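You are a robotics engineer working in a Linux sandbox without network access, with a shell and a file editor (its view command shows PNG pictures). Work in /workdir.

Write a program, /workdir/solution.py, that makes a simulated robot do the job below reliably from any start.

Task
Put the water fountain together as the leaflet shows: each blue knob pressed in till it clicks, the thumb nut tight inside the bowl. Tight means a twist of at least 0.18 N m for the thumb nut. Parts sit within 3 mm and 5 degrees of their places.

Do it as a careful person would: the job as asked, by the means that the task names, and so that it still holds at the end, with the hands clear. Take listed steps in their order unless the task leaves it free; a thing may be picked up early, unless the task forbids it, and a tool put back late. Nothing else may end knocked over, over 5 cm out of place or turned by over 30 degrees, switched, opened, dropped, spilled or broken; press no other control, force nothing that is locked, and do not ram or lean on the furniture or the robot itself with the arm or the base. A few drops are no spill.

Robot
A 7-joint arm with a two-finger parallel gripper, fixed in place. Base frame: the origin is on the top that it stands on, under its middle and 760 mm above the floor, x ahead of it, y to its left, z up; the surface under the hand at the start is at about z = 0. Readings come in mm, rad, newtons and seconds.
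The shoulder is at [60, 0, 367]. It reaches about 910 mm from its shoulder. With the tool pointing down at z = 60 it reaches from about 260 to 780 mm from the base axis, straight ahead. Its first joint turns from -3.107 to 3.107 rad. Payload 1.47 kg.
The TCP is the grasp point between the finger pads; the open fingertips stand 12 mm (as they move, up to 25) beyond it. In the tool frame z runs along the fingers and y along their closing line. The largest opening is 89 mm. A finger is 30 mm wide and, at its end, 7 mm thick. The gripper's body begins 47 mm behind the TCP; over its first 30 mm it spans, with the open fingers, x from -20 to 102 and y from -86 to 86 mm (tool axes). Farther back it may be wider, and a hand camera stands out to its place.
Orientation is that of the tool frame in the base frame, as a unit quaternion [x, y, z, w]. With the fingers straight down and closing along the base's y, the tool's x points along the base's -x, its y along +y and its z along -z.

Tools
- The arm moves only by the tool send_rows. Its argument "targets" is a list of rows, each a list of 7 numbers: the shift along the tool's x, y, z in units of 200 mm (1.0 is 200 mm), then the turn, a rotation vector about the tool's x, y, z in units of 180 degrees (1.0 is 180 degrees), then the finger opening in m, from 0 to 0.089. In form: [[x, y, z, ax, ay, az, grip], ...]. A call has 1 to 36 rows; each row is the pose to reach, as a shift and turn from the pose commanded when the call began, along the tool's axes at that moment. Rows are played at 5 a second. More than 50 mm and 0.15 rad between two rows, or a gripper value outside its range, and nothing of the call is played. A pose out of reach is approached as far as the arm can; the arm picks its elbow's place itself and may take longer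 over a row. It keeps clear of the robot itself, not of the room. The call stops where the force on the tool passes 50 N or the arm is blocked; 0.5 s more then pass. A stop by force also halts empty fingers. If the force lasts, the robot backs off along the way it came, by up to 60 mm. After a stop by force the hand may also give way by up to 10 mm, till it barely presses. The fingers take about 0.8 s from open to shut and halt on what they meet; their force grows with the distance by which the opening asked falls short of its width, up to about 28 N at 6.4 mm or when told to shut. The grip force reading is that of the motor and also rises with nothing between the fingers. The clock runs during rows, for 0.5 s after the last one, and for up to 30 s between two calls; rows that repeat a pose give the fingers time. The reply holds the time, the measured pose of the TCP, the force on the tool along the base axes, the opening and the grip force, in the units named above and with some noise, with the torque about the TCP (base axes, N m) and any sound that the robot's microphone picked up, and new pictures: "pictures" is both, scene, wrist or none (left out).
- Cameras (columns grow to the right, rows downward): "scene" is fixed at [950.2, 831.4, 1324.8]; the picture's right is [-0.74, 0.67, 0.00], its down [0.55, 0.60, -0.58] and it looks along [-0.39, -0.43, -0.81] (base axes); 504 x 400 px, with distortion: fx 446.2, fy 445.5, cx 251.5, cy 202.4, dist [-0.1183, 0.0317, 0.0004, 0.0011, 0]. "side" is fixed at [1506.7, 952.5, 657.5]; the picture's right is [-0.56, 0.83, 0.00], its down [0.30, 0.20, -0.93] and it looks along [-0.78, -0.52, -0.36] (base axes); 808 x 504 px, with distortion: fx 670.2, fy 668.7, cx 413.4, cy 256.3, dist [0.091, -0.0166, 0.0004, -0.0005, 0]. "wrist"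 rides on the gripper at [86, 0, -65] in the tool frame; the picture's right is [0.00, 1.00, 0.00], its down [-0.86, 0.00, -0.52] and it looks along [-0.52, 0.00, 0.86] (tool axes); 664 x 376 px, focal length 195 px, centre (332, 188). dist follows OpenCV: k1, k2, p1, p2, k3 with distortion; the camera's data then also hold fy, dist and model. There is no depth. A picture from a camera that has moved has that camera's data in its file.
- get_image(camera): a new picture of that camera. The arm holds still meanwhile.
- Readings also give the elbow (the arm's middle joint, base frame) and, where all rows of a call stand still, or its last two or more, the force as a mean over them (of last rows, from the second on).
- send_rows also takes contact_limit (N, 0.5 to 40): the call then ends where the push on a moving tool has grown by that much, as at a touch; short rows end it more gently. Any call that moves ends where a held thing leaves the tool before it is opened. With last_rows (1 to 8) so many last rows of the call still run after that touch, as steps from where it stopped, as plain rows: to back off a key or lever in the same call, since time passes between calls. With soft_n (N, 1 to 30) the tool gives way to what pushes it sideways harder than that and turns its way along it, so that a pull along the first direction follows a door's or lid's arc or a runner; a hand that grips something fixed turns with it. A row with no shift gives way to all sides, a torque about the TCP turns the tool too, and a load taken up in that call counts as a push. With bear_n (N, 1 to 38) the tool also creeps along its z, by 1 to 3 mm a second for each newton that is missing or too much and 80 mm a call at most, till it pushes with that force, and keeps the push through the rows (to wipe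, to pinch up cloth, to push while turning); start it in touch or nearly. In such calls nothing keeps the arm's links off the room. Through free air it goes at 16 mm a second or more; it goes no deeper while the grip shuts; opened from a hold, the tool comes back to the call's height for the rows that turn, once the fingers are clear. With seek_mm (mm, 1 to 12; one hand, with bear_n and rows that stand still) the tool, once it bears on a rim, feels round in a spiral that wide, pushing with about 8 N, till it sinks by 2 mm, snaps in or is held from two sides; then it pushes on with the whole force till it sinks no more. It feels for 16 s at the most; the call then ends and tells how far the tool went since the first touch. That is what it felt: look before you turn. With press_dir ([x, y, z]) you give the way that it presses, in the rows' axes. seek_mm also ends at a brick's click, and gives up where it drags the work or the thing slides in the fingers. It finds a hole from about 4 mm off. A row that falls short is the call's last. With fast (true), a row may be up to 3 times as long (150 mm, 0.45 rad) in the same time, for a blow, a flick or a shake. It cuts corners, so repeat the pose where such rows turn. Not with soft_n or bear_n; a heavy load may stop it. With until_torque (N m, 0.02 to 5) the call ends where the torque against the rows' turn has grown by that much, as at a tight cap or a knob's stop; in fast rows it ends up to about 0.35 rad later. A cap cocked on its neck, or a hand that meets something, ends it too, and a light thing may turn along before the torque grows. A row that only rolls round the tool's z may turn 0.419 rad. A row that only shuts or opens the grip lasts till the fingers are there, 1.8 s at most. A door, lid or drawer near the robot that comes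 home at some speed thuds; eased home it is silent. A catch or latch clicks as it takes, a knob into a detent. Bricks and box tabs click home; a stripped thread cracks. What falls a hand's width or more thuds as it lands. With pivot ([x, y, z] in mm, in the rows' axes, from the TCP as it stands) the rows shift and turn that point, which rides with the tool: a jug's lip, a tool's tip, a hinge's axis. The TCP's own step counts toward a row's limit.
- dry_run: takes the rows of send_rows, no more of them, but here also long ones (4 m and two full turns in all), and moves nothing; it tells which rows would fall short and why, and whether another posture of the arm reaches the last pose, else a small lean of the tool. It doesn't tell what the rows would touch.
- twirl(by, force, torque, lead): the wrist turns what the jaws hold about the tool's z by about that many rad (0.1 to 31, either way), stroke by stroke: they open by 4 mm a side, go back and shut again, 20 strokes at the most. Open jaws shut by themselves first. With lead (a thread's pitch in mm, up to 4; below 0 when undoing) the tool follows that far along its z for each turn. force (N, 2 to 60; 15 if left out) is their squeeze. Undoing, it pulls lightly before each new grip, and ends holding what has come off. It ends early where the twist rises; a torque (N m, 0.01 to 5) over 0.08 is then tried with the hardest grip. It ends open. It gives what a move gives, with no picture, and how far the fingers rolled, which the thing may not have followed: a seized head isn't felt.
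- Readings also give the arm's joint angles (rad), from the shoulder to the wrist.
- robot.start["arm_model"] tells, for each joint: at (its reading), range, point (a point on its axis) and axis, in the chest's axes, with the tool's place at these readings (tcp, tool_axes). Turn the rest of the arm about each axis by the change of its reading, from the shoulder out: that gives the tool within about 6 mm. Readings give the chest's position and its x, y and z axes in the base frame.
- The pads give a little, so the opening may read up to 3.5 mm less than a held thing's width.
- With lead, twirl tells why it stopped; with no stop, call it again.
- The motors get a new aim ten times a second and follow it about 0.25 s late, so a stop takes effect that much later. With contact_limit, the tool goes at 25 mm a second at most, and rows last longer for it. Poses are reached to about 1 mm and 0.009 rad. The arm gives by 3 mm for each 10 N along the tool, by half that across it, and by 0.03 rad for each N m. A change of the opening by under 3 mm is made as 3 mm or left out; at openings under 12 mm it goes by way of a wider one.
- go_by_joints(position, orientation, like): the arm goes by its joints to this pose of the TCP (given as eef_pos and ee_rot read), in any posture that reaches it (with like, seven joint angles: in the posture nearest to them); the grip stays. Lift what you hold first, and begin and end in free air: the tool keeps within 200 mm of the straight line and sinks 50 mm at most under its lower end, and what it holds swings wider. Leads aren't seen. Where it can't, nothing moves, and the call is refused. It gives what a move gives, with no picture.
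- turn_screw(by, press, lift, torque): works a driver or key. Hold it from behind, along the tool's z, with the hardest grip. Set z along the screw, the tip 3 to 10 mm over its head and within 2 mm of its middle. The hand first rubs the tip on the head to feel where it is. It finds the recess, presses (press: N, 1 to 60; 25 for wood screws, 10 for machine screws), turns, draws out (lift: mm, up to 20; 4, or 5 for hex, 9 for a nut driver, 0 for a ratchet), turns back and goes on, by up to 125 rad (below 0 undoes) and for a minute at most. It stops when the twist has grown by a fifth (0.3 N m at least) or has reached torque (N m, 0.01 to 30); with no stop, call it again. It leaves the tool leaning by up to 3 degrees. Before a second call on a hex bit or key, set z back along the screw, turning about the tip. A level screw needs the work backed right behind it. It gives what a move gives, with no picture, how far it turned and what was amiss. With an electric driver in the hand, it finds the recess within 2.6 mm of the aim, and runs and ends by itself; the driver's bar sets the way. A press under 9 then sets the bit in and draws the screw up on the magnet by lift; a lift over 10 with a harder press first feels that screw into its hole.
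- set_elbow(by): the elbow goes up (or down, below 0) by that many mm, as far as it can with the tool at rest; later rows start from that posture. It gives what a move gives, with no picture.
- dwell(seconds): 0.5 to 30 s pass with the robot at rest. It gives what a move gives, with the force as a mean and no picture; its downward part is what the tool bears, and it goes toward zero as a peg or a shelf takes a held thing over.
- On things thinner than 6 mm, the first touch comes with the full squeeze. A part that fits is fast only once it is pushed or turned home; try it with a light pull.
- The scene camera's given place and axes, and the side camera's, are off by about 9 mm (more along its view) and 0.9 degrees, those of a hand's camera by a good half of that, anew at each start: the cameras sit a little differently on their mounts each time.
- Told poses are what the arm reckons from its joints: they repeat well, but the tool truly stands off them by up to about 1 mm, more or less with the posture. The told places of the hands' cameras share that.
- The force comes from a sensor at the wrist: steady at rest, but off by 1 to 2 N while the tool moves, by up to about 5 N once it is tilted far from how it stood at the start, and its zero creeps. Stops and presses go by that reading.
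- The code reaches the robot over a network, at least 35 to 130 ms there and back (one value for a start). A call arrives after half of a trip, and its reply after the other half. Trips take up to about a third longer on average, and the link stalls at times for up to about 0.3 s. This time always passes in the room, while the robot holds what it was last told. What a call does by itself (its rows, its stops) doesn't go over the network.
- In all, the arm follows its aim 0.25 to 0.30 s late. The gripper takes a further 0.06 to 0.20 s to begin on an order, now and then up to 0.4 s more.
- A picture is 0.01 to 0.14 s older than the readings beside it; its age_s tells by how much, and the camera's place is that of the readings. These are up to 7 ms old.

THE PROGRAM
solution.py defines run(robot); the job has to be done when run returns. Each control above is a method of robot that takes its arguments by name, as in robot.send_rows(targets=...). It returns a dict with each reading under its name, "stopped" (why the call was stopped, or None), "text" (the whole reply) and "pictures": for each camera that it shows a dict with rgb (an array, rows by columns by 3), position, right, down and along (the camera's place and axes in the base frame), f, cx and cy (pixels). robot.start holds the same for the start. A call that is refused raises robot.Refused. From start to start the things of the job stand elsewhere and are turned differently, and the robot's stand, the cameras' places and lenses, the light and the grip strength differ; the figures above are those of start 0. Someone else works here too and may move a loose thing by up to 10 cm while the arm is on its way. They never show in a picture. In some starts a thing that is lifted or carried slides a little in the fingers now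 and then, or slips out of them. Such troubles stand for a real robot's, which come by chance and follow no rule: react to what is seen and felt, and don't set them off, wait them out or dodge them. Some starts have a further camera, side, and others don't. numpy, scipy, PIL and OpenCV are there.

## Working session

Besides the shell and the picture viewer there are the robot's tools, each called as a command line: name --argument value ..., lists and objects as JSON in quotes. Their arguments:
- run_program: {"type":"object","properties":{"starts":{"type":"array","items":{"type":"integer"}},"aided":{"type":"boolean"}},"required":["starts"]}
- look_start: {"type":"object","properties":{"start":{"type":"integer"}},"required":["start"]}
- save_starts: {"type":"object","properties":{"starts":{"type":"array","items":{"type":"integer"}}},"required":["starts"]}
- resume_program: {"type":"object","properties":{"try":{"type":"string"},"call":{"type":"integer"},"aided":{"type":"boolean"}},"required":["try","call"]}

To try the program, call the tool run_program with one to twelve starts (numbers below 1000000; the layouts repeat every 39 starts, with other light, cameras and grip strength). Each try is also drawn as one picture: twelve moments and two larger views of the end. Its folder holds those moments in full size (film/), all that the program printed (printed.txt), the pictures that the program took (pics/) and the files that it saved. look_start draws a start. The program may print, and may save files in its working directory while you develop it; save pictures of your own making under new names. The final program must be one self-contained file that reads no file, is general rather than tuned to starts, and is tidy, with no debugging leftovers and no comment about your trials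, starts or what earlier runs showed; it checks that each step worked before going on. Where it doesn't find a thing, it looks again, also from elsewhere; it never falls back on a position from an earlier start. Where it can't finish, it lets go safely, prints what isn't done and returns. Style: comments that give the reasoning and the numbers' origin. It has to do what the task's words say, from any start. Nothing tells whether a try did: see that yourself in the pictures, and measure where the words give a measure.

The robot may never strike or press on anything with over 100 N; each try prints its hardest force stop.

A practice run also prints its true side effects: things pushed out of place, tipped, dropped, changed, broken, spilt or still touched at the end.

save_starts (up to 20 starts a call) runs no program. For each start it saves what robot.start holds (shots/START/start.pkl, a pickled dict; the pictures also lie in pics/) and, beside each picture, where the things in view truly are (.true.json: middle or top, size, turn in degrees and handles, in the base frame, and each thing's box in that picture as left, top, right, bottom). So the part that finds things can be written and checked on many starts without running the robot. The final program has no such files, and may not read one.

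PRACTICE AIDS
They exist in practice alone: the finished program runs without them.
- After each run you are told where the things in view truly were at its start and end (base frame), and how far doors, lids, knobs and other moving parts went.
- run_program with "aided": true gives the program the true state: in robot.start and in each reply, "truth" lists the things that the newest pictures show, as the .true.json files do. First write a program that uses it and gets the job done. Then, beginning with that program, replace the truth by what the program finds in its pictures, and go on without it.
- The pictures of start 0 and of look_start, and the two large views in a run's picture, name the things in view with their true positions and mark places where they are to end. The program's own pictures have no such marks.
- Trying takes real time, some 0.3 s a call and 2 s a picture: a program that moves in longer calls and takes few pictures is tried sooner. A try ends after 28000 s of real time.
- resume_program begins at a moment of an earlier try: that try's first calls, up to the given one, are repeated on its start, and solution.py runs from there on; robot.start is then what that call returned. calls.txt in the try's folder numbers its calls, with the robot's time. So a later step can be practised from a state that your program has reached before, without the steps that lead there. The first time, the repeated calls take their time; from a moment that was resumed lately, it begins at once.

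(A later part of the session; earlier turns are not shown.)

```bash
cd /workdir && cat src/0_head.py src/1_shapes.py src/2_arm.py
```

```text
"""Puts the water fountain together in the leaflet's order.

Lengths are in mm and angles in degrees, but for the joints (rad). A pose is a 4x4 matrix in
the base frame, where the table top is z = 0. A part's own frame has its origin in the middle
of its underside and z up, as the part sits in the finished fountain.
"""
import collections
import copy
import itertools
import re

import cv2
import numpy as np
from scipy.spatial.transform import Rotation


class Trouble(Exception):
    """A step did not work out; the text says how."""


# ---------------------------------------------------------------------------------- poses

UP = np.array([0.0, 0.0, 1.0])


def shift(*xyz):
    pose = np.eye(4)
    pose[:3, 3] = np.hstack(xyz)
    return pose


def turn(axis, degrees):
    pose = np.eye(4)
    pose[:3, :3] = Rotation.from_euler(axis, degrees, degrees=True).as_matrix()
    return pose


def nudge(amounts):
    """The pose for a shift and a rotation vector."""
    pose = shift(amounts[:3])
    pose[:3, :3] = Rotation.from_rotvec(amounts[3:], degrees=True).as_matrix()
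    return pose


def inverse(pose):
    return np.linalg.inv(pose)


def carry(pose, points):
    """Points given in the frame of a pose (or of each of many), in the outer frame."""
    return points @ np.swapaxes(pose[..., :3, :3], -1, -2) + pose[..., None, :3, 3]


def unit(vectors):
    return vectors / np.maximum(np.linalg.norm(vectors, axis=-1, keepdims=True), 1e-9)


def bearing(vector):
    return np.degrees(np.arctan2(vector[1], vector[0]))


def heading(yaw):
    return turn("z", yaw)[:3, 0]


def upright(pose):
    return pose[2, 2] > 0.8


def lies(pose):
    return abs(pose[2, 2]) < 0.5


def alike(a, b, distance, degrees):
    """Whether two poses differ by less than a distance and an angle."""
    return apart(a, b) < distance and (a[:3, :3].T @ b[:3, :3]).trace() > 1 + 2 * np.cos(np.radians(degrees))


def apart(a, b):
    return np.linalg.norm(a[:3, 3] - b[:3, 3])


def raised(pose, height):
    return shift(0, 0, height) @ pose


def pointing_down(place, yaw, tilt=0.0):
    """A tool pose with the camera's side towards yaw and the fingers leaning that way by tilt."""
    return shift(place) @ turn("z", yaw) @ turn("x", 180) @ turn("y", tilt)


# --------------------------------------------------------------------------------- shapes

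# Rings (radius, bottom, top, inner radius) that enclose each round part, measured from pictures.
ROUND = {
    "foot": [(72, 0, 21, 0), (34, 21, 34, 0), (19, 34, 115, 0), (10, 115, 136, 0), (4.5, 136, 160, 0)],
    "cross": [(20, 16, 38, 0)],
    "knob": [(4.5, 0, 12, 0), (7.5, 12, 16, 0), (11.3, 16, 34, 0)],
    "washer": [(21, 0, 8, 0)],
    "bowl": [(44, 0, 4.5, 0), (56, 4.5, 20, 42), (62, 20, 42, 52), (64, 42, 75, 59)],
    "nut": [(17, 0, 4, 0), (9.5, 4, 29, 0), (14.5, 29, 49, 0)],
    "sieve": [(58, 0, 3, 0), (66, 3, 18, 52), (8, 3, 32, 0)],
    "lid": [(66, 0, 14, 0), (56, 14, 28, 0), (38, 28, 42, 0), (11.5, 42, 65, 0)],
}
SOCKET_REACH = 92.0                     # from the cross's middle to each of its sockets
SOCKETS = [turn("z", 90 * k) @ shift(SOCKET_REACH, 0, 0) for k in range(4)]
HOLDER_SIZE, HOLE_PITCH = np.array([210.0, 44.0, 20.0]), 55.0
LEAFLET_WIDTH, LEAFLET_LENGTH, LEAFLET_LEAN = 420.0, 295.0, 25.0
SHOULDER = np.array([60.0, 0.0])        # the first joint's axis
WIDE_OPEN = 89.0


# A solid is the pose into its frame, its half sizes and, for a ring, its wall's mean radius.
def ring(pose, radius, bottom, top, inner=0):
    mean = (radius + inner) / 2 if inner else 0
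    return inverse(pose @ shift(0, 0, (bottom + top) / 2)), np.array([radius - mean, (top - bottom) / 2]), mean


def box(pose, low, high):
    low, high = np.array(low, float), np.array(high, float)
    return inverse(pose @ shift((low + high) / 2)), (high - low) / 2, 0


# The robot's own column, the plate under it with the 12 mm that it keeps off that, and its pole.
COLUMN = ring(shift(SHOULDER, 0), 80, 0, 430)
STAND = [COLUMN, box(np.eye(4), (-162, -142, 48), (150, 234, 114)), ring(shift(-115, 165, 0), 30, 0, 1100)]


def solids(kind, pose):
    """The boxes and rings that enclose a thing."""
    if kind == "holder":
        return [box(pose, HOLDER_SIZE * [-.5, -.5, 0], HOLDER_SIZE * [.5, .5, 1])]
    if kind == "leaflet":               # its frame: middle of the lower edge, y to the back
        board = pose @ turn("x", -LEAFLET_LEAN)
        return [box(board, (-LEAFLET_WIDTH / 2, -5, -30), (LEAFLET_WIDTH / 2, 90, LEAFLET_LENGTH))]
    found = [ring(pose, *size) for size in ROUND[kind]]
    if kind == "cross":
        for socket in SOCKETS:
            found += [ring(pose @ socket, 10.5, 16, 38), ring(pose @ socket, 5, 0, 16),
                      box(pose @ socket, (-SOCKET_REACH, -4.5, 14), (0, 4.5, 36))]
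    return found


def skin(kind):
    """Balls (x, y, z, radius) over a part's surface, to test its clearance while it is held."""
    around = np.radians(np.arange(0, 360, 22.5))
    balls = [(radius * np.cos(a), radius * np.sin(a), z, 0)
             for radius, bottom, top, _ in ROUND[kind] for z in (bottom, top) for a in around]
    if kind == "cross":
        for socket in SOCKETS:
            x, y = socket[:2, 3]
            balls += [(x * part, y * part, 26, 10) for part in (.4, .6, .8, 1)] + [(x, y, 5, 5)]
    return np.array(balls)


def fingertip(opening):
    """How far the fingertips stand beyond the TCP: they swing on links 55 long (12 to 25)."""
    return np.sqrt(55.0 ** 2 - (opening / 2 - 9) ** 2) - 30


def hand(opening):
    """Balls (x, y, z, radius) that make up the hand, in the tool frame."""
    tip, balls = fingertip(opening), []
    # A finger is 30 wide; its thickness grows with the distance from its end.
    for back, thick in ((0, 7), (6, 7), (12, 11), (18, 11), (25, 11), (32, 11), (38, 11),
                        (46, 22), (54, 33), (61, 42), (73, 45), (85, 45)):
        across = np.linspace(-15, 15, 6 if back < 40 else 3)
        balls += [(x, side * (opening / 2 + y), tip - back, 0)
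                  for x in across for side in (-1, 1) for y in (0, thick)]
    balls += [(0, y, -67, 21) for y in (-32, -16, 0, 16, 32)]                  # body
    balls += [(0, y, z, 38) for y in (-16, 16) for z in (-105, -135)]
    balls += [(90, y, -74, 24) for y in (-6, 6)]                               # camera
    balls += [(70, 0, -100, 18), (50, 0, -120, 18), (-45, 0, -85, 24), (-45, 0, -107, 24)]
    balls += [(0, 0, z, 47) for z in (-170, -205, -240, -270)]                 # wrist
    return np.array(balls, float)


def gaps(points, radii, obstacles, table=True):
    """For each set of balls (n, k, 3), its least distance from the obstacles and the table."""
    least = (points[..., 2] - radii).min(-1) if table else np.full(len(points), np.inf)
    low = points.min(1) - radii.max() - 60
    high = points.max(1) + radii.max() + 60
    for into, half, mean in obstacles:
        middle, reach = -into[:3, :3].T @ into[:3, 3], np.linalg.norm(half) + mean
        near = np.flatnonzero(((low < middle + reach) & (high > middle - reach)).all(1))
        local = carry(into, points[near])
        if len(half) == 2:
            local = np.stack([np.hypot(local[..., 0], local[..., 1]) - mean, local[..., 2]], -1)
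        out = np.abs(local) - half
        distance = np.linalg.norm(np.maximum(out, 0), axis=-1) + np.minimum(out.max(-1), 0)
        least[near] = np.minimum(least[near], (distance - radii).min(-1))
    return least


def clearance(poses, balls, obstacles, table=True):
    """The least gap at each tool pose, for balls that ride with the tool."""
    return gaps(carry(np.array(poses), balls[:, :3]), balls[:, 3], obstacles, table)


# ------------------------------------------------------------------------------------ arm

class Kinematics:
    """The arm's model from robot.start, for many postures at once."""

    def __init__(self, start):
        model, chest = start["arm_model"], np.array(start["chest position"])
        self.rest = np.array(model["at"])
        self.low, self.high = np.array(model["range"]).T
        self.points = np.array(model["point"]) + chest
        self.axes = unit(np.array(model["axis"]))
        self.crosses = np.array([np.cross(np.eye(3), axis) for axis in self.axes])
        self.tool = shift(np.array(model["tcp"]) + chest)
        self.tool[:3, :3] = Rotation.from_matrix(np.array(model["tool_axes"]).T).as_matrix()

    def forward(self, joints):
        """Tool poses, and the points and axes of the joints."""
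        angles = (np.atleast_2d(joints) - self.rest)[:, :, None, None]
        link, points, axes = np.tile(np.eye(4), (len(angles), 1, 1)), [], []
        for i, (point, axis, cross) in enumerate(zip(self.points, self.axes, self.crosses)):
            points.append(link[:, :3, :3] @ point + link[:, :3, 3])
            axes.append(link[:, :3, :3] @ axis)
            link[:, :3, :3] = link[:, :3, :3] @ (np.eye(3) + np.sin(angles[:, i]) * cross
                                                 + (1 - np.cos(angles[:, i])) * (cross @ cross))
            link[:, :3, 3] = points[-1] - link[:, :3, :3] @ point
        return link @ self.tool, np.stack(points, 1), np.stack(axes, 1)

    def solve(self, goals, joints, steps=30, pull=0.0):
        """Damped least squares from the given joints; pull draws the elbow up on the way.

        Returns the joints and whether they reach the goal within their ranges.
        """
        joints = np.array(np.atleast_2d(joints), float)
        for step in range(steps):
            poses, points, axes = self.forward(joints)
            # 300 mm, the length of a link, count as much as 1 rad.
            miss = np.hstack([(goals[:, :3, 3] - poses[:, :3, 3]) / 300, Rotation.from_matrix(
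                goals[:, :3, :3] @ poses[:, :3, :3].transpose(0, 2, 1)).as_rotvec()])
            across = np.concatenate([np.cross(axes, poses[:, None, :3, 3] - points) / 300, axes], 2)
            jacobian = across.transpose(0, 2, 1)
            wish = np.zeros_like(joints)
            if step < steps - 6:
                wish[:, 2] = -pull * joints[:, 2]
            rest = miss[..., None] - jacobian @ wish[..., None]
            change = (across @ np.linalg.solve(jacobian @ across + 2e-4 * np.eye(6), rest))[..., 0]
            change += wish
            joints += change / np.maximum(1, np.abs(change).max(1, keepdims=True) / 0.4)
            joints[:, ::2] = (joints[:, ::2] + np.pi) % (2 * np.pi) - np.pi
            joints[:, 1::2] = np.clip(joints[:, 1::2], self.low[1::2], self.high[1::2])
        inside = ((joints > self.low + 0.05) & (joints < self.high - 0.05)).all(1)
        return joints, inside & (np.linalg.norm(miss, axis=1) < 0.003)

    def postures(self, goals):
        """For each goal the easiest posture, elbow up, and its cost (inf: out of reach)."""
        goals = np.repeat(np.array(goals), 3, 0)
        joints = np.tile([0, 0, 0, 2.2, 0, 1.0, 0], (len(goals), 1))
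        wrists = goals[:, :3, 3] - 250 * goals[:, :3, 2]
        joints[:, 0] = np.arctan2(wrists[:, 1] - SHOULDER[1], wrists[:, 0] - SHOULDER[0])
        joints[:, 4] = np.tile([-1.3, 0, 1.3], len(goals) // 3)
        joints, reached = self.solve(goals, joints, 36, pull=0.3)
        # Rows need room to either side of every joint, and a wrist that is not stretched out.
        room = np.minimum(joints - self.low, self.high - joints)
        cost = (joints ** 2 @ [0.02, 0, 1, 0, 0.15, 0, 0.06]
                + 15 * (np.maximum(0.45 - room, 0) ** 2).sum(1)
                + 2 * np.maximum(0.4 - joints[:, 5], 0) + 3 * np.maximum(1.1 - joints[:, 3], 0))
        cost = np.where(reached, cost, np.inf).reshape(-1, 3)
        return joints.reshape(-1, 3, 7)[np.arange(len(cost)), cost.argmin(1)], cost.min(1)

    def link_gaps(self, joints, obstacles):
        """The least gap of the elbow and the forearm; off its column the robot keeps by itself."""
        obstacles = [solid for solid in obstacles if solid is not COLUMN]
        _, points, axes = self.forward(joints)
        along = np.linspace(0, 1, 6)[:, None]
        line = points[:, 3:4] * (1 - along) + points[:, 5:6] * along
        motor = points[:, 3:4] - 80 * axes[:, 3:4]      # it stands out to one side of the elbow
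        return gaps(np.hstack([motor, line]), np.array([80.0, 85, 85, 80, 70, 65, 60]), obstacles)


class Arm:
    """Moves the tool and keeps the newest readings."""

    def __init__(self, robot):
        self.robot, self.model = robot, Kinematics(robot.start)
        self.holding, self.clicked = 0.0, False         # the width of what is held; whether it has clicked
        self.read(robot.start)
        self.grip = self.width

    def read(self, reply, aim=None):
        """Takes in a reply. The tool scatters by 0.4 mm round its aim, so moves count from that."""
        self.reply, self.stopped = reply, reply["stopped"]
        self.pose = shift(reply["eef_pos"])
        self.pose[:3, :3] = Rotation.from_quat(reply["ee_rot"]).as_matrix()
        self.aim = self.pose if aim is None or self.stopped or apart(aim, self.pose) > 3 else aim
        self.joints, self.width = np.array(reply["joint angles"]), reply["width"]
        self.force = np.array(reply.get("mean force", reply["contact_force"]))
        self.clicked |= bool(re.search("heard.*(snap|click)", reply["text"]))
        gone = self.width < 1 or "left the tool" in reply["text"]
        if self.holding and (gone or self.width < self.holding - 3):
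            self.holding = 0.0 if gone else self.width
            if not self.clicked:                # a knob may jump from the fingers as it snaps in
                raise Trouble(f"a part slipped {'out of' if gone else 'in'} the fingers")

    def send(self, steps, **options):
        """Plays rows, given as poses relative to the tool."""
        rows = [[*(step[:3, 3] / 200), *(Rotation.from_matrix(step[:3, :3]).as_rotvec() / np.pi),
                 self.grip / 1000] for step in steps]
        self.read(self.robot.send_rows(targets=np.array(rows).tolist(), **options),
                  None if "bear_n" in options else self.aim @ steps[-1])

    def line(self, goal, speed=150.0, **options):
        """Goes straight to a pose (speed in mm/s); False if the tool is stopped or falls short."""
        if "contact_limit" in options:  # on something rigid, a touch at 25 mm/s can peak at 50 N
            speed = 15.0
        step = inverse(self.aim) @ goal
        way, spin = step[:3, 3], Rotation.from_matrix(step[:3, :3]).as_rotvec(degrees=True)
        # Rows are played at 5 a second, 36 to a call, and may turn by 8.6 degrees each.
        count = int(max(np.linalg.norm(way) * 5 / speed, np.linalg.norm(spin) / 7)) + 1
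        poses = [self.aim @ nudge(np.append(way, spin) * k / count) for k in range(1, count + 1)]
        for first in range(0, count, 36):
            self.send(inverse(self.aim) @ poses[first:first + 36], **options)
            if self.stopped:
                return False
        return apart(self.pose, goal) < 4

    def jaws(self, opening):
        self.grip, self.holding, self.clicked = min(opening, WIDE_OPEN), 0.0, False
        self.send([np.eye(4)] * 2)

    def press(self, newtons, **options):
        """Bears straight down with a force."""
        self.send([np.eye(4)] * 10, bear_n=newtons, press_dir=(-self.pose[2, :3]).tolist(), **options)

    def twirl(self, **options):
        """Turns what is between the fingers stroke by stroke; returns how far they rolled (rad)."""
        self.holding = 0.0
        self.read(self.robot.twirl(**options))
        self.grip = self.width
        return self.reply["fingers rolled"]

    def twist(self):
        """The mean moment about the vertical: on a tight nut, single readings scatter by 0.1 N m."""
        moments = []
        for _ in range(6):
            self.send([np.eye(4)])
            moments.append(self.reply["moment"][2])
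        return np.mean(moments)

    def route(self, goal, balls, obstacles):
        """A way up, across and down to the goal, as low as is clear: two corners, and postures."""
        last, cost = self.model.postures([goal])
        if not np.isfinite(cost[0]):
            raise Trouble("a place is out of the arm's reach")
        ends = np.array([self.aim, goal])
        # Pass things at 25 mm, but for the ends, which may lie nearer to something.
        end_gaps = np.minimum(clearance(ends, balls, obstacles) - 1, 25)
        best = None
        # Stretching the arm on the way swings the elbow clear of the pole behind it.
        for height, stretch in itertools.product(np.arange(min(ends[:, 2, 3]), 520, 30), (0, 0.3, 0.6)):
            tops = ends.copy()
            tops[:, 2, 3] = np.maximum(tops[:, 2, 3], height)
            corners, reached = self.model.solve(tops, [self.joints, last[0]], 14)
            if not reached[1] or (not reached[0] and height > ends[0, 2, 3]):
                continue
            middle = corners.mean(0) + stretch * np.array([0, 1, 0, -1, 0, 0, 0])
            across = np.vstack([np.linspace(corners[0], middle, 13), np.linspace(middle, corners[1], 13)[1:]])
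            poses = self.model.forward(across)[0]
            from_ends = np.linalg.norm(poses[:, None, :3, 3] - ends[:, :3, 3], axis=2)
            needed = np.minimum((end_gaps + 0.3 * from_ends).min(1), 25)
            spare = min((clearance(poses, balls, obstacles) - needed).min(),
                        self.model.link_gaps(across, obstacles).min())
            if best is None or spare > best[0] + 1:
                # Legs of up to 0.9 rad keep the robot's own way close to the one checked here.
                swing = np.abs(corners[1] - corners[0]).max()
                legs = 1 if swing < 0.9 and not stretch else 2 * int(swing / 1.8 + 1)
                best = spare, tops, across[24 // legs::24 // legs]
            if spare >= 0:
                break
        if best is None or best[0] < -15:
            raise Trouble("the arm has no clear way")
        return best[1:]

    def travel(self, goal, balls, obstacles):
        """Goes to a pose in free air, in an easy posture; False if something stopped the arm."""
        tops, postures = self.route(goal, balls, obstacles)
        if apart(self.pose, tops[0]) > 3 and not self.line(tops[0]):
            return False
        for joints, pose in zip(postures, [*self.model.forward(postures)[0][:-1], tops[1]]):
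            try:
                self.read(self.robot.go_by_joints(
                    position=pose[:3, 3].tolist(), like=joints.tolist(),
                    orientation=Rotation.from_matrix(pose[:3, :3]).as_quat().tolist()), pose)
            except self.robot.Refused:
                self.line(pose)
            if self.stopped:
                return False
        return apart(self.pose, goal) < 3 or self.line(goal)
```

```bash
cd /workdir && cat src/3_see.py src/4_find.py
```

```text
# ---------------------------------------------------------------------------------- sight

CAMERA_AT = np.array([86.0, 0.0, -65.0])        # in the tool frame


def looking_from(place, yaw, tilt=15.0):
    """The tool pose that puts the camera at a place. At this tilt it sees 28 degrees ahead."""
    return pointing_down(place, yaw, tilt) @ shift(-CAMERA_AT)


def wood_colour(picture):
    """The table's colour in this light: the mean of the warmer, but not the warmest, pixels."""
    pixels = cv2.blur(picture["rgb"], (3, 3))[:220:3, ::3].reshape(-1, 3) + 1.0
    warmth = pixels[:, 0] / pixels[:, 2]
    low, high = np.percentile(warmth, [55, 90])
    wood = pixels[(warmth >= low) & (warmth <= high)].mean(0)
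    return wood / wood.sum()


# Each level is 0 on wood and about 1 on its material. Measured (cool, rosy): steel, marble and
# glass (0.3, -0.1), blue (1.2, -0.3), brass (-0.4, 0.1), cork (-0.1, 0.1).
LEVELS = {"grey": lambda cool, rosy, dark: (cool - 2 * rosy) / 0.45,
          "blue": lambda cool, rosy, dark: (cool - 0.5) / 0.5,
          "brass": lambda cool, rosy, dark: (-cool - 0.08) / 0.22,
          "cork": lambda cool, rosy, dark: (rosy + 0.2 * np.minimum(cool, 0) - 0.01) / 0.06,
          "dark": lambda cool, rosy, dark: dark / 0.5}


class View:
    """One picture of the hand camera, with the places of the camera and the fingers."""

    def __init__(self, picture, tool, opening, wood, mount):
        self.told = shift(picture["position"])
        self.told[:3, :3] = Rotation.from_matrix(np.transpose(
            [picture["right"], picture["down"], picture["along"]])).as_matrix()
        self.camera, self.tool, self.opening = self.told @ mount, tool, opening
        self.focal, self.middle = picture["f"], np.array([picture["cx"], picture["cy"]]) - 0.5
        rgb = cv2.GaussianBlur(picture["rgb"].astype(np.float32), (0, 0), 0.6)
        self.size = np.array(rgb.shape[1::-1])
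        # Colours are taken against the wood's, which cancels the light's cast. The floor
        # under the brightness keeps the noise of dark pixels, as between the planks, small.
        self.light = rgb.sum(2) + 0.15 * np.percentile(rgb.sum(2), 70)
        red, green, blue = np.moveaxis(rgb / wood.astype(np.float32) / self.light[..., None], 2, 0)
        self.cool, shade = blue - (red + green) / 2, np.log(self.light)
        self.hues = self.cool, red - green, cv2.GaussianBlur(shade, (0, 0), 10) - shade
        self.shares, self.covered = {}, np.zeros(rgb.shape[:2], np.uint8)

    def past(self, covers):
        """This view without the pixels that some convex sets of points cover."""
        view = copy.copy(self)
        view.covered = self.covered.copy()
        for points in covers:
            points = points[(points - self.camera[:3, 3]) @ self.camera[:3, 2] > 10]
            if len(points) > 2:
                corners = cv2.convexHull(self.project(points).round().astype(np.int32))
                cv2.fillConvexPoly(view.covered, corners, 1)
        return view

    def level(self, colour, pixels):
        return LEVELS[colour](*(sample(hue, pixels) for hue in self.hues))

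    def share(self, colour, blur, pixels):
        """How much of each pixel's neighbourhood has this colour, from 0 to 1."""
        if (colour, blur) not in self.shares:   # kept as bytes, to save memory
            share = cv2.GaussianBlur(np.clip(LEVELS[colour](*self.hues), 0, 1), (0, 0), blur)
            self.shares[colour, blur] = cv2.convertScaleAbs(share, alpha=255)
        return sample(self.shares[colour, blur], pixels) / np.float32(255)

    def project(self, points):
        local = (points - self.camera[:3, 3]) @ self.camera[:3, :3]
        return local[..., :2] / np.maximum(local[..., 2:], 1) * self.focal + self.middle

    def shows(self, points):
        """Which points lie in the picture, not covered and not behind the hand."""
        pixels = self.project(points)
        column, row = np.moveaxis(np.clip(pixels + 0.5, 0, self.size - 1).astype(int), -1, 0)
        seen = ((pixels > 3) & (pixels < self.size - 4)).all(-1) & (self.covered[row, column] == 0)
        seen &= (points - self.camera[:3, 3]) @ self.camera[:3, 2] > 20
        eye = (self.camera[:3, 3] - self.tool[:3, 3]) @ self.tool[:3, :3]
        rays = (points - self.camera[:3, 3]) @ self.tool[:3, :3]
        for x in np.linspace(-16, 16, 7):       # where each ray passes through the fingers' width
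            part = (x - eye[0]) / np.minimum(rays[..., 0], -1e-6)
            aside = np.abs(eye[1] + part * rays[..., 1]) - self.opening / 2
            back = fingertip(self.opening) - eye[2] - part * rays[..., 2]
            thick = np.interp(back, [8, 12, 34, 55], [9, 13, 14, 45])
            seen &= (part > 1) | (back < -2) | ((back < 48) & ((aside < -1.5) | (aside > thick)))
        return seen

    def steepness(self, points):
        return -unit(points - self.camera[:3, 3])[..., 2]


def sample(image, pixels):
    """An image's values at an (n, m, 2) array of places."""
    return cv2.remap(image, pixels.astype(np.float32), None, cv2.INTER_LINEAR,
                     borderMode=cv2.BORDER_REPLICATE)


def table_grid(step, height=0.0):
    """Points over the part of the table that the arm works on."""
    x, y = np.meshgrid(np.arange(-80, 780, step), np.arange(-700, 860, step), indexing="ij")
    return np.dstack([x, y, np.full(x.shape, height)]).astype(float)


def calibrate(views):
    """Finds how the camera truly sits on the hand, which is up to about 10 mm off the told.

    Laid onto the table, all pictures must show the planks and their grain in the same places.
    That takes pictures from two heights and with the hand turned both ways.
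    """
    mount, bare = np.eye(4), []
    for view in views:
        other = (np.abs(cv2.medianBlur(view.cool, 5) - 0.03) > 0.17).astype(np.uint8)
        other = cv2.dilate(cv2.morphologyEx(other, cv2.MORPH_OPEN, np.ones((5, 5))), np.ones((13, 13)))
        bare.append(1 - other.astype(np.float32))
    for step, blur in [(6, 1.7)] * 4 + [(4, 1.2)] * 6 + [(2.5, 1.0)] * 6:
        grid, shades, weights, effects = table_grid(step), [], [], []
        grid = grid[grid[:, 0, 0] > 160][:, np.abs(grid[0, :, 1] - 100) < 520]
        for view, wood in zip(views, bare):
            view.camera = view.told @ mount
            pixels, rays = view.project(grid), grid - view.camera[:3, 3]
            smooth = cv2.GaussianBlur(view.light, (0, 0), 0.5 * step * view.focal / view.camera[2, 3])
            flat = sample(smooth, pixels)
            shade = cv2.GaussianBlur(flat, (0, 0), blur) / cv2.GaussianBlur(flat, (0, 0), 3 * blur)
            usable = view.shows(grid) & (view.steepness(grid) > 0.6) & (sample(wood, pixels) > 0.99)
            by_x, by_y = np.gradient(shade, step)
            slope = np.dstack([by_x, by_y, -(by_x * rays[..., 0] + by_y * rays[..., 1]) / rays[..., 2]])
            axes = view.camera[:3, :3]
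            effect = -np.dstack([slope @ axes, np.radians(np.cross(rays, slope) @ axes)])
            weights.append(cv2.erode(usable.astype(np.float32), np.ones((7, 7))))
            effects.append(effect[weights[-1] > 0])
            shades.append(shade)
        shades, weights = np.array(shades), np.array(weights)
        for _ in range(2):                      # the second time, what disagrees counts less
            misfit = shades - (weights * shades).sum(0) / (weights.sum(0) + 1e-6)
            weights = weights / (1 + (misfit / 0.14) ** 2)
        # Least squares on how each picture's shade changes with the mount against the mean one.
        means, stiffness, pull = np.zeros((*grid.shape[:2], 6)), 1e-4 * np.eye(6), 0
        for weight, effect in zip(weights / (weights.sum(0) + 1e-6), effects):
            means[weight > 0] += weight[weight > 0, None] * effect
        for weight, effect, off in zip(weights, effects, misfit):
            used = weight > 0
            weighted = (effect - means[used]).T * weight[used]
            stiffness, pull = stiffness + weighted @ (effect - means[used]), pull + weighted @ off[used]
        mount = mount @ nudge(-1.3 * np.linalg.solve(stiffness, pull))
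    for view in views:
        view.camera = view.told @ mount
    return mount


def lathe(*profile, at=np.eye(4)):
    """Corner points of a convex turned piece, from its (radius, height) pairs."""
    around = np.radians(np.arange(0, 360, 6))
    return carry(at, np.array([(r * np.cos(a), r * np.sin(a), z) for r, z in profile for a in around]))


def block(half_x, half_y, bottom, top, at=np.eye(4)):
    return carry(at, np.array(list(itertools.product((-half_x, half_x), (-half_y, half_y), (bottom, top)))))


def outline(pieces, pose, view):
    """Visible points on the outlines of convex pieces: colour, place, pixel, outward normal."""
    drawn = []
    for colour, corners in pieces:
        points = carry(pose, corners)
        pixels = view.project(points)
        order = cv2.convexHull(pixels.astype(np.float32), returnPoints=False)[:, 0]
        loop = np.append(order, order[0])
        sides = np.diff(pixels[loop], axis=0)
        normals = unit(sides[:, ::-1] * [1, -1])
        run = np.append(0, np.cumsum(np.linalg.norm(sides, axis=1)))
        count = int(np.clip(run[-1] / 2.5, 12, 110))
        at = (np.arange(count) + 0.5) * run[-1] / count
        places = np.stack([np.interp(at, run, points[loop, k]) for k in range(3)], 1)
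        drawn.append((colour, np.linalg.norm(points.mean(0) - view.camera[:3, 3]), pixels[order],
                      normals, places, normals[np.searchsorted(run, at).clip(1, len(order)) - 1]))
    found = []
    for piece in drawn:
        colour, distance, _, _, places, outward = piece
        pixels, keep = view.project(places), view.shows(places)
        for other in drawn:
            if other is not piece and (other[0] == colour or other[1] < distance):
                beyond = (pixels + outward) @ other[3].T - (other[2] * other[3]).sum(1)
                keep &= beyond.max(1) > 0
        if colour and keep.any():
            found.append((colour, places[keep], pixels[keep], outward[keep]))
    return found


class Edges:
    """A part's outline points of one colour in one view, and how they move with the part."""

    def __init__(self, view, colour, outlines, frame):
        self.view, self.colour = view, colour
        places, self.pixels, self.outward = (
            np.vstack([found[k] for found in outlines if found[0] == colour]) for k in (1, 2, 3))
        axes = frame[:3, :3].T
        moves = [np.broadcast_to(axis, places.shape) for axis in axes]
        moves += [np.radians(np.cross(axis, places - frame[:3, 3])) for axis in axes]
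        self.rates = (view.project(places + 0.01 * np.array(moves)) - self.pixels) / 0.01

    def contrast(self, trials, blur):
        """For each trial move, how much more of the colour lies inside than outside."""
        pixels, aside = self.pixels + np.tensordot(trials, self.rates, 1), self.outward * (1.5 * blur + 0.5)
        inside, outside = (self.view.share(self.colour, blur, pixels + way * aside) for way in (-1, 1))
        return (inside - outside).sum(1)

    def offsets(self, reach):
        """How far out the picture's edge lies from each point (pixels), and its strength."""
        steps = np.arange(-reach, reach + 0.01, 0.25)
        pixels = self.pixels[:, None] + steps[:, None] * self.outward[:, None]
        inside, outside = (self.view.level(self.colour, pixels + way * self.outward[:, None])
                           for way in (-0.75, 0.75))
        drop = np.maximum(inside - outside, 0)
        peak = np.maximum(drop - 0.6 * drop.max(1, keepdims=True), 0) + 1e-9
        return peak @ steps / peak.sum(1), np.minimum(drop.max(1) / 0.4, 1)


def edges_of(pieces, pose, views, frame):
    found = []
    for view in views:
        outlines = outline(pieces, pose, view)
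        found += [Edges(view, colour, outlines, frame) for colour in sorted({o[0] for o in outlines})]
    return found


def match(edges, trials, blur):
    """The mean contrast at each trial move, about 0.5 to 1 for a part that is there.

    Each colour counts alike, so that a small piece can tell similar parts apart.
    """
    groups = [[e for e in edges if e.colour == colour] for colour in sorted({e.colour for e in edges})]
    scores = [sum(e.contrast(trials, blur) for e in group) / (sum(len(e.pixels) for e in group) + 4)
              for group in groups]
    return np.mean(scores, 0) if scores else np.zeros(len(trials))


def likeness(pieces, pose, views, blur=0.7):
    return match(edges_of(pieces, pose, views, pose), np.zeros((1, 6)), blur)[0]


TRIALS = np.vstack([np.zeros(6), np.random.default_rng(0).uniform(-1, 1, (3000, 6))])


def fit(pieces, pose, views, frame, spans, polish=True):
    """Moves a pose until the pieces' outlines lie on the pictures' edges; returns it and its match.

    It may shift along and turn about the frame's axes, by about the six spans (mm, degrees).
    """
    spans, moved = np.array(spans, float), np.zeros(6)
    trials = TRIALS[:int(min(len(TRIALS), 8 ** np.count_nonzero(spans)))] * spans

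    def current():
        return frame @ nudge(moved) @ inverse(frame) @ pose

    def edges():
        return edges_of(pieces, current(), views, frame @ shift(moved[:3]))

    for scale, blur in ((1, 2.0), (0.35, 1.0)):
        moved += scale * trials[match(edges(), scale * trials, blur).argmax()]
    for reach in (3, 2.5, 2, 2) if polish else ():
        # Least squares across the edges. The spans hold what the pictures leave open.
        stiffness = np.diag(4 / np.maximum(spans, 1e-4) ** 2)
        pull = -stiffness @ moved
        for group in edges():
            offset, strength = group.offsets(reach)
            across = (group.rates * group.outward).sum(-1)
            weighted = across * strength / (1 + (offset / (0.4 * reach)) ** 2)
            stiffness, pull = stiffness + weighted @ across.T, pull + weighted @ offset
        moved += np.linalg.solve(stiffness, pull)
    return current(), likeness(pieces, current(), views)


# ----------------------------------------------------------------------- what parts look like

def rod(start, end, radius):
    """Corner points of a round bar in the x-z plane."""
    return np.vstack([lathe((radius, 0), at=shift(x, 0, z) @ turn("y", 90))[::6] for x, z in (start, end)])


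# Convex pieces and their colours, measured from close pictures. A piece with no colour only
# hides what is behind it. The sides of steel parts mirror the wood, so only their tops count.
RIM = [("grey", lathe((72, 0), (72, 17), (69, 20)))]
LOOKS = {
    "foot": RIM + [("", lathe((14, 30), (14, 110))), ("", lathe((18, 110), (18, 114.5))),
                   ("brass", block(6.8, 6.8, 114.5, 136)), ("brass", lathe((4, 136), (4, 159), (3, 160)))],
    "cross": [("grey", lathe((20, 32), (20, 36.5), (18.5, 38)))] + [
        ("grey", carry(socket @ shift(-SOCKET_REACH, 0, 0), piece)) for socket in SOCKETS for piece in (
            rod((20, 26.5), (50, 31.5), 3.7), rod((50, 31.5), (82, 26.5), 3.7),
            lathe((10.3, 36), (9.5, 38), at=shift(SOCKET_REACH, 0, 0)))],
    "knob": [("blue", lathe((9.5, 16), (11.3, 18.5), (11.3, 31), (8.5, 34))),
             ("brass", lathe((7.5, 12), (7.5, 16))), ("brass", lathe((3.5, 0), (4.5, 1), (4.5, 12)))],
    "washer": [("cork", lathe((21, 0), (21, 8))), ("dark", lathe((4.8, 8)))],
    "bowl": [("grey", lathe((64, 62), (64, 75)))],      # under its band it is as clear as air
    "nut": [("brass", lathe((17, 0), (17, 4))), ("brass", lathe((9.5, 4), (9.5, 29))),
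            ("brass", lathe((12, 29), (14.5, 31.5), (14.5, 47), (12.5, 49)))],
    "sieve": [("grey", lathe((66, 16), (66, 18)))],
    "lid": [("grey", lathe((66, 6), (60, 18), (48, 30), (30, 40), (12, 44))),
            ("blue", lathe((9, 45), (11.5, 50), (11.5, 59), (9, 63), (4, 65)))],
    "holder": [("cork", block(105, 22, 0, 20))] + [
        ("dark", block(5.2, 5.2, 20, 20.1, shift(x * HOLE_PITCH, 0, 0))) for x in (-1.5, -0.5, 0.5, 1.5)],
    "leaflet": [("grey", block(LEAFLET_WIDTH / 2, 1, 0, LEAFLET_LENGTH, turn("x", -LEAFLET_LEAN)))],
}

# The round patch by which each part is first noticed: its colour, height in the part and radius.
MARKS = {"foot": ("grey", 18, 72), "cross": ("grey", 37, 20), "knob": ("blue", 25, 11),
         "washer": ("cork", 7, 21), "bowl": ("grey", 70, 64), "nut": ("brass", 25, 17),
         "sieve": ("grey", 17, 66), "lid": ("blue", 56, 11)}


def lying(kind, height, slope=0.0):
    """A part on its side, with its mark over the origin and its top towards +x."""
    return shift(0, 0, height) @ turn("y", 90 + slope) @ shift(0, 0, -MARKS[kind][1])


def on_its_head(kind):
    return shift(0, 0, ROUND[kind][-1][2]) @ turn("x", 180)


# The ways in which a part can rest on a level, and the turn after which each looks the same.
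RESTS = {kind: [(np.eye(4), 0)] for kind in MARKS}
RESTS["cross"] = [(np.eye(4), 90)]
RESTS["knob"] = [(lying("knob", 11.3), 360), (on_its_head("knob"), 0)]
RESTS["nut"] = [(lying("nut", 15.5, 3), 360), (np.eye(4), 0), (on_its_head("nut"), 0)]
IN_HOLDER = (shift(0, 0, 8), 0)         # a knob with its stem in one of the holes


def looks(kind, pose):
    """The pieces to look for; the head of an upright knob hides the rest of it."""
    return LOOKS[kind][:1] if kind == "knob" and upright(pose) else LOOKS[kind]


def mark_of(kind, pose):
    return (pose @ shift(0, 0, MARKS[kind][1] if kind in MARKS else 0))[:3, 3]


def plan_view(views, colour, height, step):
    """The share of a colour at each place of a level, the steepest view counting the most."""
    grid = table_grid(step, height)
    total, weights = 0, 1e-3
    for view in views:
        weight = view.shows(grid) * np.maximum(view.steepness(grid), 0) ** 4
        total = total + weight * view.share(colour, 0.7, view.project(grid))
        weights = weights + weight
    return (total / weights).astype(np.float32)


def peaks(scores, step, spacing, count):
    """The best places of a map made on table_grid, at least spacing apart."""
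    grid, scores, found = table_grid(step)[..., :2], scores.copy(), []
    for _ in range(count):
        best = np.unravel_index(scores.argmax(), scores.shape)
        if scores[best] < 0.04:         # a knob on its head, the faintest thing, gives 0.07
            break
        found.append(grid[best].copy())
        scores[np.linalg.norm(grid - grid[best], axis=2) < spacing] = 0
    return found


def patch_scores(plan, inner, outer):
    """How much more of a colour lies within one mask than within another, at each place."""
    return cv2.filter2D(plan, -1, inner / inner.sum() - outer / outer.sum())


def best_rest(kind, place, views, rests, known=np.eye(4)):
    """The pose and match of a part whose mark is within 8 mm of the place, however it rests.

    Of the yaws at which it looks the same, it gets the one nearest to a known pose's.
    """
    tries, first = [], bearing(known[:3, 2] if lies(known) else known[:3, 0])
    for rest, period in rests:
        for yaw in first + np.arange(-period / 2, period / 2 or 1, 22.5):
            pose = shift(place, 0) @ turn("z", yaw) @ rest
            spans = (8, 8, 0, 0, 0, 14 if period else 0)
            tries.append(fit(looks(kind, pose), pose, views, shift(place, 0), spans, polish=False) + (period,))
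    pose, _, period = max(tries, key=lambda found: found[1])
    for spans in ((3, 3, 0, 0, 0, 10 if period else 0), (2, 2, 0, 0, 0, 8 if period else 0)):
        pose, score = fit(looks(kind, pose), pose, views, shift(mark_of(kind, pose)), spans)
    return pose, score


def true_rest(pose, views):
    """A knob lies level on its head, or else tipped by 20 degrees with its stem's end on the table."""
    frame = shift(mark_of("knob", pose)) @ turn("z", bearing(pose[:3, 2]))
    level = inverse(frame) @ pose
    found = frame @ shift(0, 0, 0.7) @ turn("y", -10) @ level
    for spans in ((3, 3, 1, 0, 14, 8), (2, 2, 1, 0, 10, 5)):
        found = fit(LOOKS["knob"], found, views, frame, spans)[0]
    print(" pitch", round(np.degrees(np.arcsin(found[2, 2]))), np.round((mark_of("knob", found) - frame[:3, 3]) @ frame[:3, :3], 1))      # DEBUG
    # The fit gives up to 7 degrees for a level one and 9 or more for a tipped one; between them
    # lies a compromise, whose error the socket forgives.
    tipped = np.interp(np.degrees(np.arcsin(found[2, 2])), [4, 12], [0, 1])
    return frame @ nudge(tipped * np.array([1, 0, 1.5, 0, -20, 0])) @ level


def gauge(kind, pose, views):
    """How far over a pose a part is seen to be (from -6 to 30 mm), and its match there."""
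    pieces, rises = looks(kind, pose), np.arange(-6, 30, 1.5)
    scores = [likeness(pieces, raised(pose, rise), views, 1.2) for rise in rises]
    found, score = fit(pieces, raised(pose, rises[np.argmax(scores)]), views, pose, (3, 3, 3, 0, 0, 0))
    return found[2, 3] - pose[2, 3], score


def centred(kind, pose, views):
    """A pose shifted, by up to 20 mm on its level, to where the part is seen."""
    return fit(looks(kind, pose), pose, views, pose, (20, 20, 0, 0, 0, 0))[0]


def steepest(views, place):
    """The two views that look down on a place best; at a slant the table's sheen looks grey."""
    point = np.array([place])
    seeing = [view for view in views if view.shows(point)[0]]
    return sorted(seeing, key=lambda view: (view.camera[2, 3] - place[2]) / view.steepness(point)[0] ** 4)[:2]


def likely_places(kind, views, count, floor=0.0, middle=(0, 0), reach=np.inf):
    """Where on a level, within reach of a middle, a part's mark may be; the likeliest first."""
    colour, _, radius = MARKS[kind]
    height, step = floor + mark_of(kind, RESTS[kind][0][0])[2], 3
    x, y = np.mgrid[-33:34, -33:34] * step
    across, plan = np.hypot(x, y), plan_view(views, colour, height, step)
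    masks = [(across <= radius, (across > radius + 3) & (across < radius + 14))]
    if kind == "cross":                 # its hub alone is too like any grey corner
        asides = [np.abs(np.dstack([x, y]) @ turn("z", yaw)[:2, :2]).min(2) for yaw in range(0, 90, 5)]
        masks = [((aside < 5) & (across < 98), (np.abs(aside - 16) < 4) & (across < 98)) for aside in asides]
    scores = np.max([patch_scores(plan, inner, outer) for inner, outer in masks], 0)
    scores[np.linalg.norm(table_grid(step)[..., :2] - middle, axis=2) > reach] = 0
    return [np.append(place, height) for place in peaks(scores, step, max(radius, 20), count)]


def search_long(kind, views):
    """The pose and match of the holder, by its row of holes, or of the leaflet, by its lower edge."""
    step = 3 if kind == "holder" else 8
    plan = plan_view(views, *(("dark", 20) if kind == "holder" else ("grey", 0)), step)
    x, y = np.mgrid[-36:37, -36:37] * step
    tries = []
    for yaw in range(0, 180 if kind == "holder" else 360, 3):
        along, back = np.moveaxis(np.dstack([x, y]) @ turn("z", yaw)[:2, :2], 2, 0)
        if kind == "holder":
            inner = (np.abs(np.abs(np.abs(along) - HOLE_PITCH) - HOLE_PITCH / 2) < 5) & (np.abs(back) < 5)
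            outer = (np.abs(along) < 100) & (np.abs(back) < 5) & ~inner
        else:
            inner = (np.abs(along) < LEAFLET_WIDTH / 2) & (back > 0) & (back < 40)
            outer = (np.abs(along) < LEAFLET_WIDTH / 2 + 30) & (back > -30) & (back < 30) & ~inner
        scores = patch_scores(plan, inner, outer)
        tries += [(scores.max(), yaw, place) for place in peaks(scores, step, 0, 1)]
    found = [(None, 0.0)]
    for _, yaw, place in sorted(tries, key=lambda one: -one[0])[:3]:
        # A knob in the holder or a knot in the table may put its row of holes off by one.
        for along in (0, -HOLE_PITCH, HOLE_PITCH) if kind == "holder" else [0]:
            frame = shift(place, 0) @ turn("z", yaw) @ shift(along, 0, 0)
            seeing = steepest(views, np.append(place, 0)) if kind == "holder" else views
            found.append(fit(LOOKS[kind], frame, seeing, frame, (2 * step, 2 * step, 0, 0, 0, 3)))
    return max(found, key=lambda one: one[1])


def spigot_yaw(place, views):
    """How the foot's square spigot is turned, from the edges of its top as seen from above."""
    x, y = np.mgrid[-40:41, -40:41] * 0.3
    grid, total = np.dstack([x + place[0], y + place[1], np.full(x.shape, 136.0)]), 0
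    for view in views:
        by_x, by_y = np.gradient(cv2.GaussianBlur(sample(view.cool, view.project(grid)), (0, 0), 1.5))
        slopes = (by_x + 1j * by_y)[np.abs(np.hypot(x, y) - 8) < 2.5]
        # Four times their angle is the same for all four sides.
        total += (slopes ** 4 / (np.abs(slopes) ** 2 + 1e-12)).sum()
    return np.degrees(np.angle(total)) / 4


def hulls(kind, pose):
    """Convex sets of points that cover a thing in a picture; the flat holder hides nothing."""
    pieces = [lathe((radius, bottom), (radius, top)) for radius, bottom, top, _ in ROUND.get(kind, [])]
    if kind in ("cross", "leaflet"):
        pieces += [corners for _, corners in LOOKS[kind]]
    return [carry(pose, corners) for corners in pieces]
```

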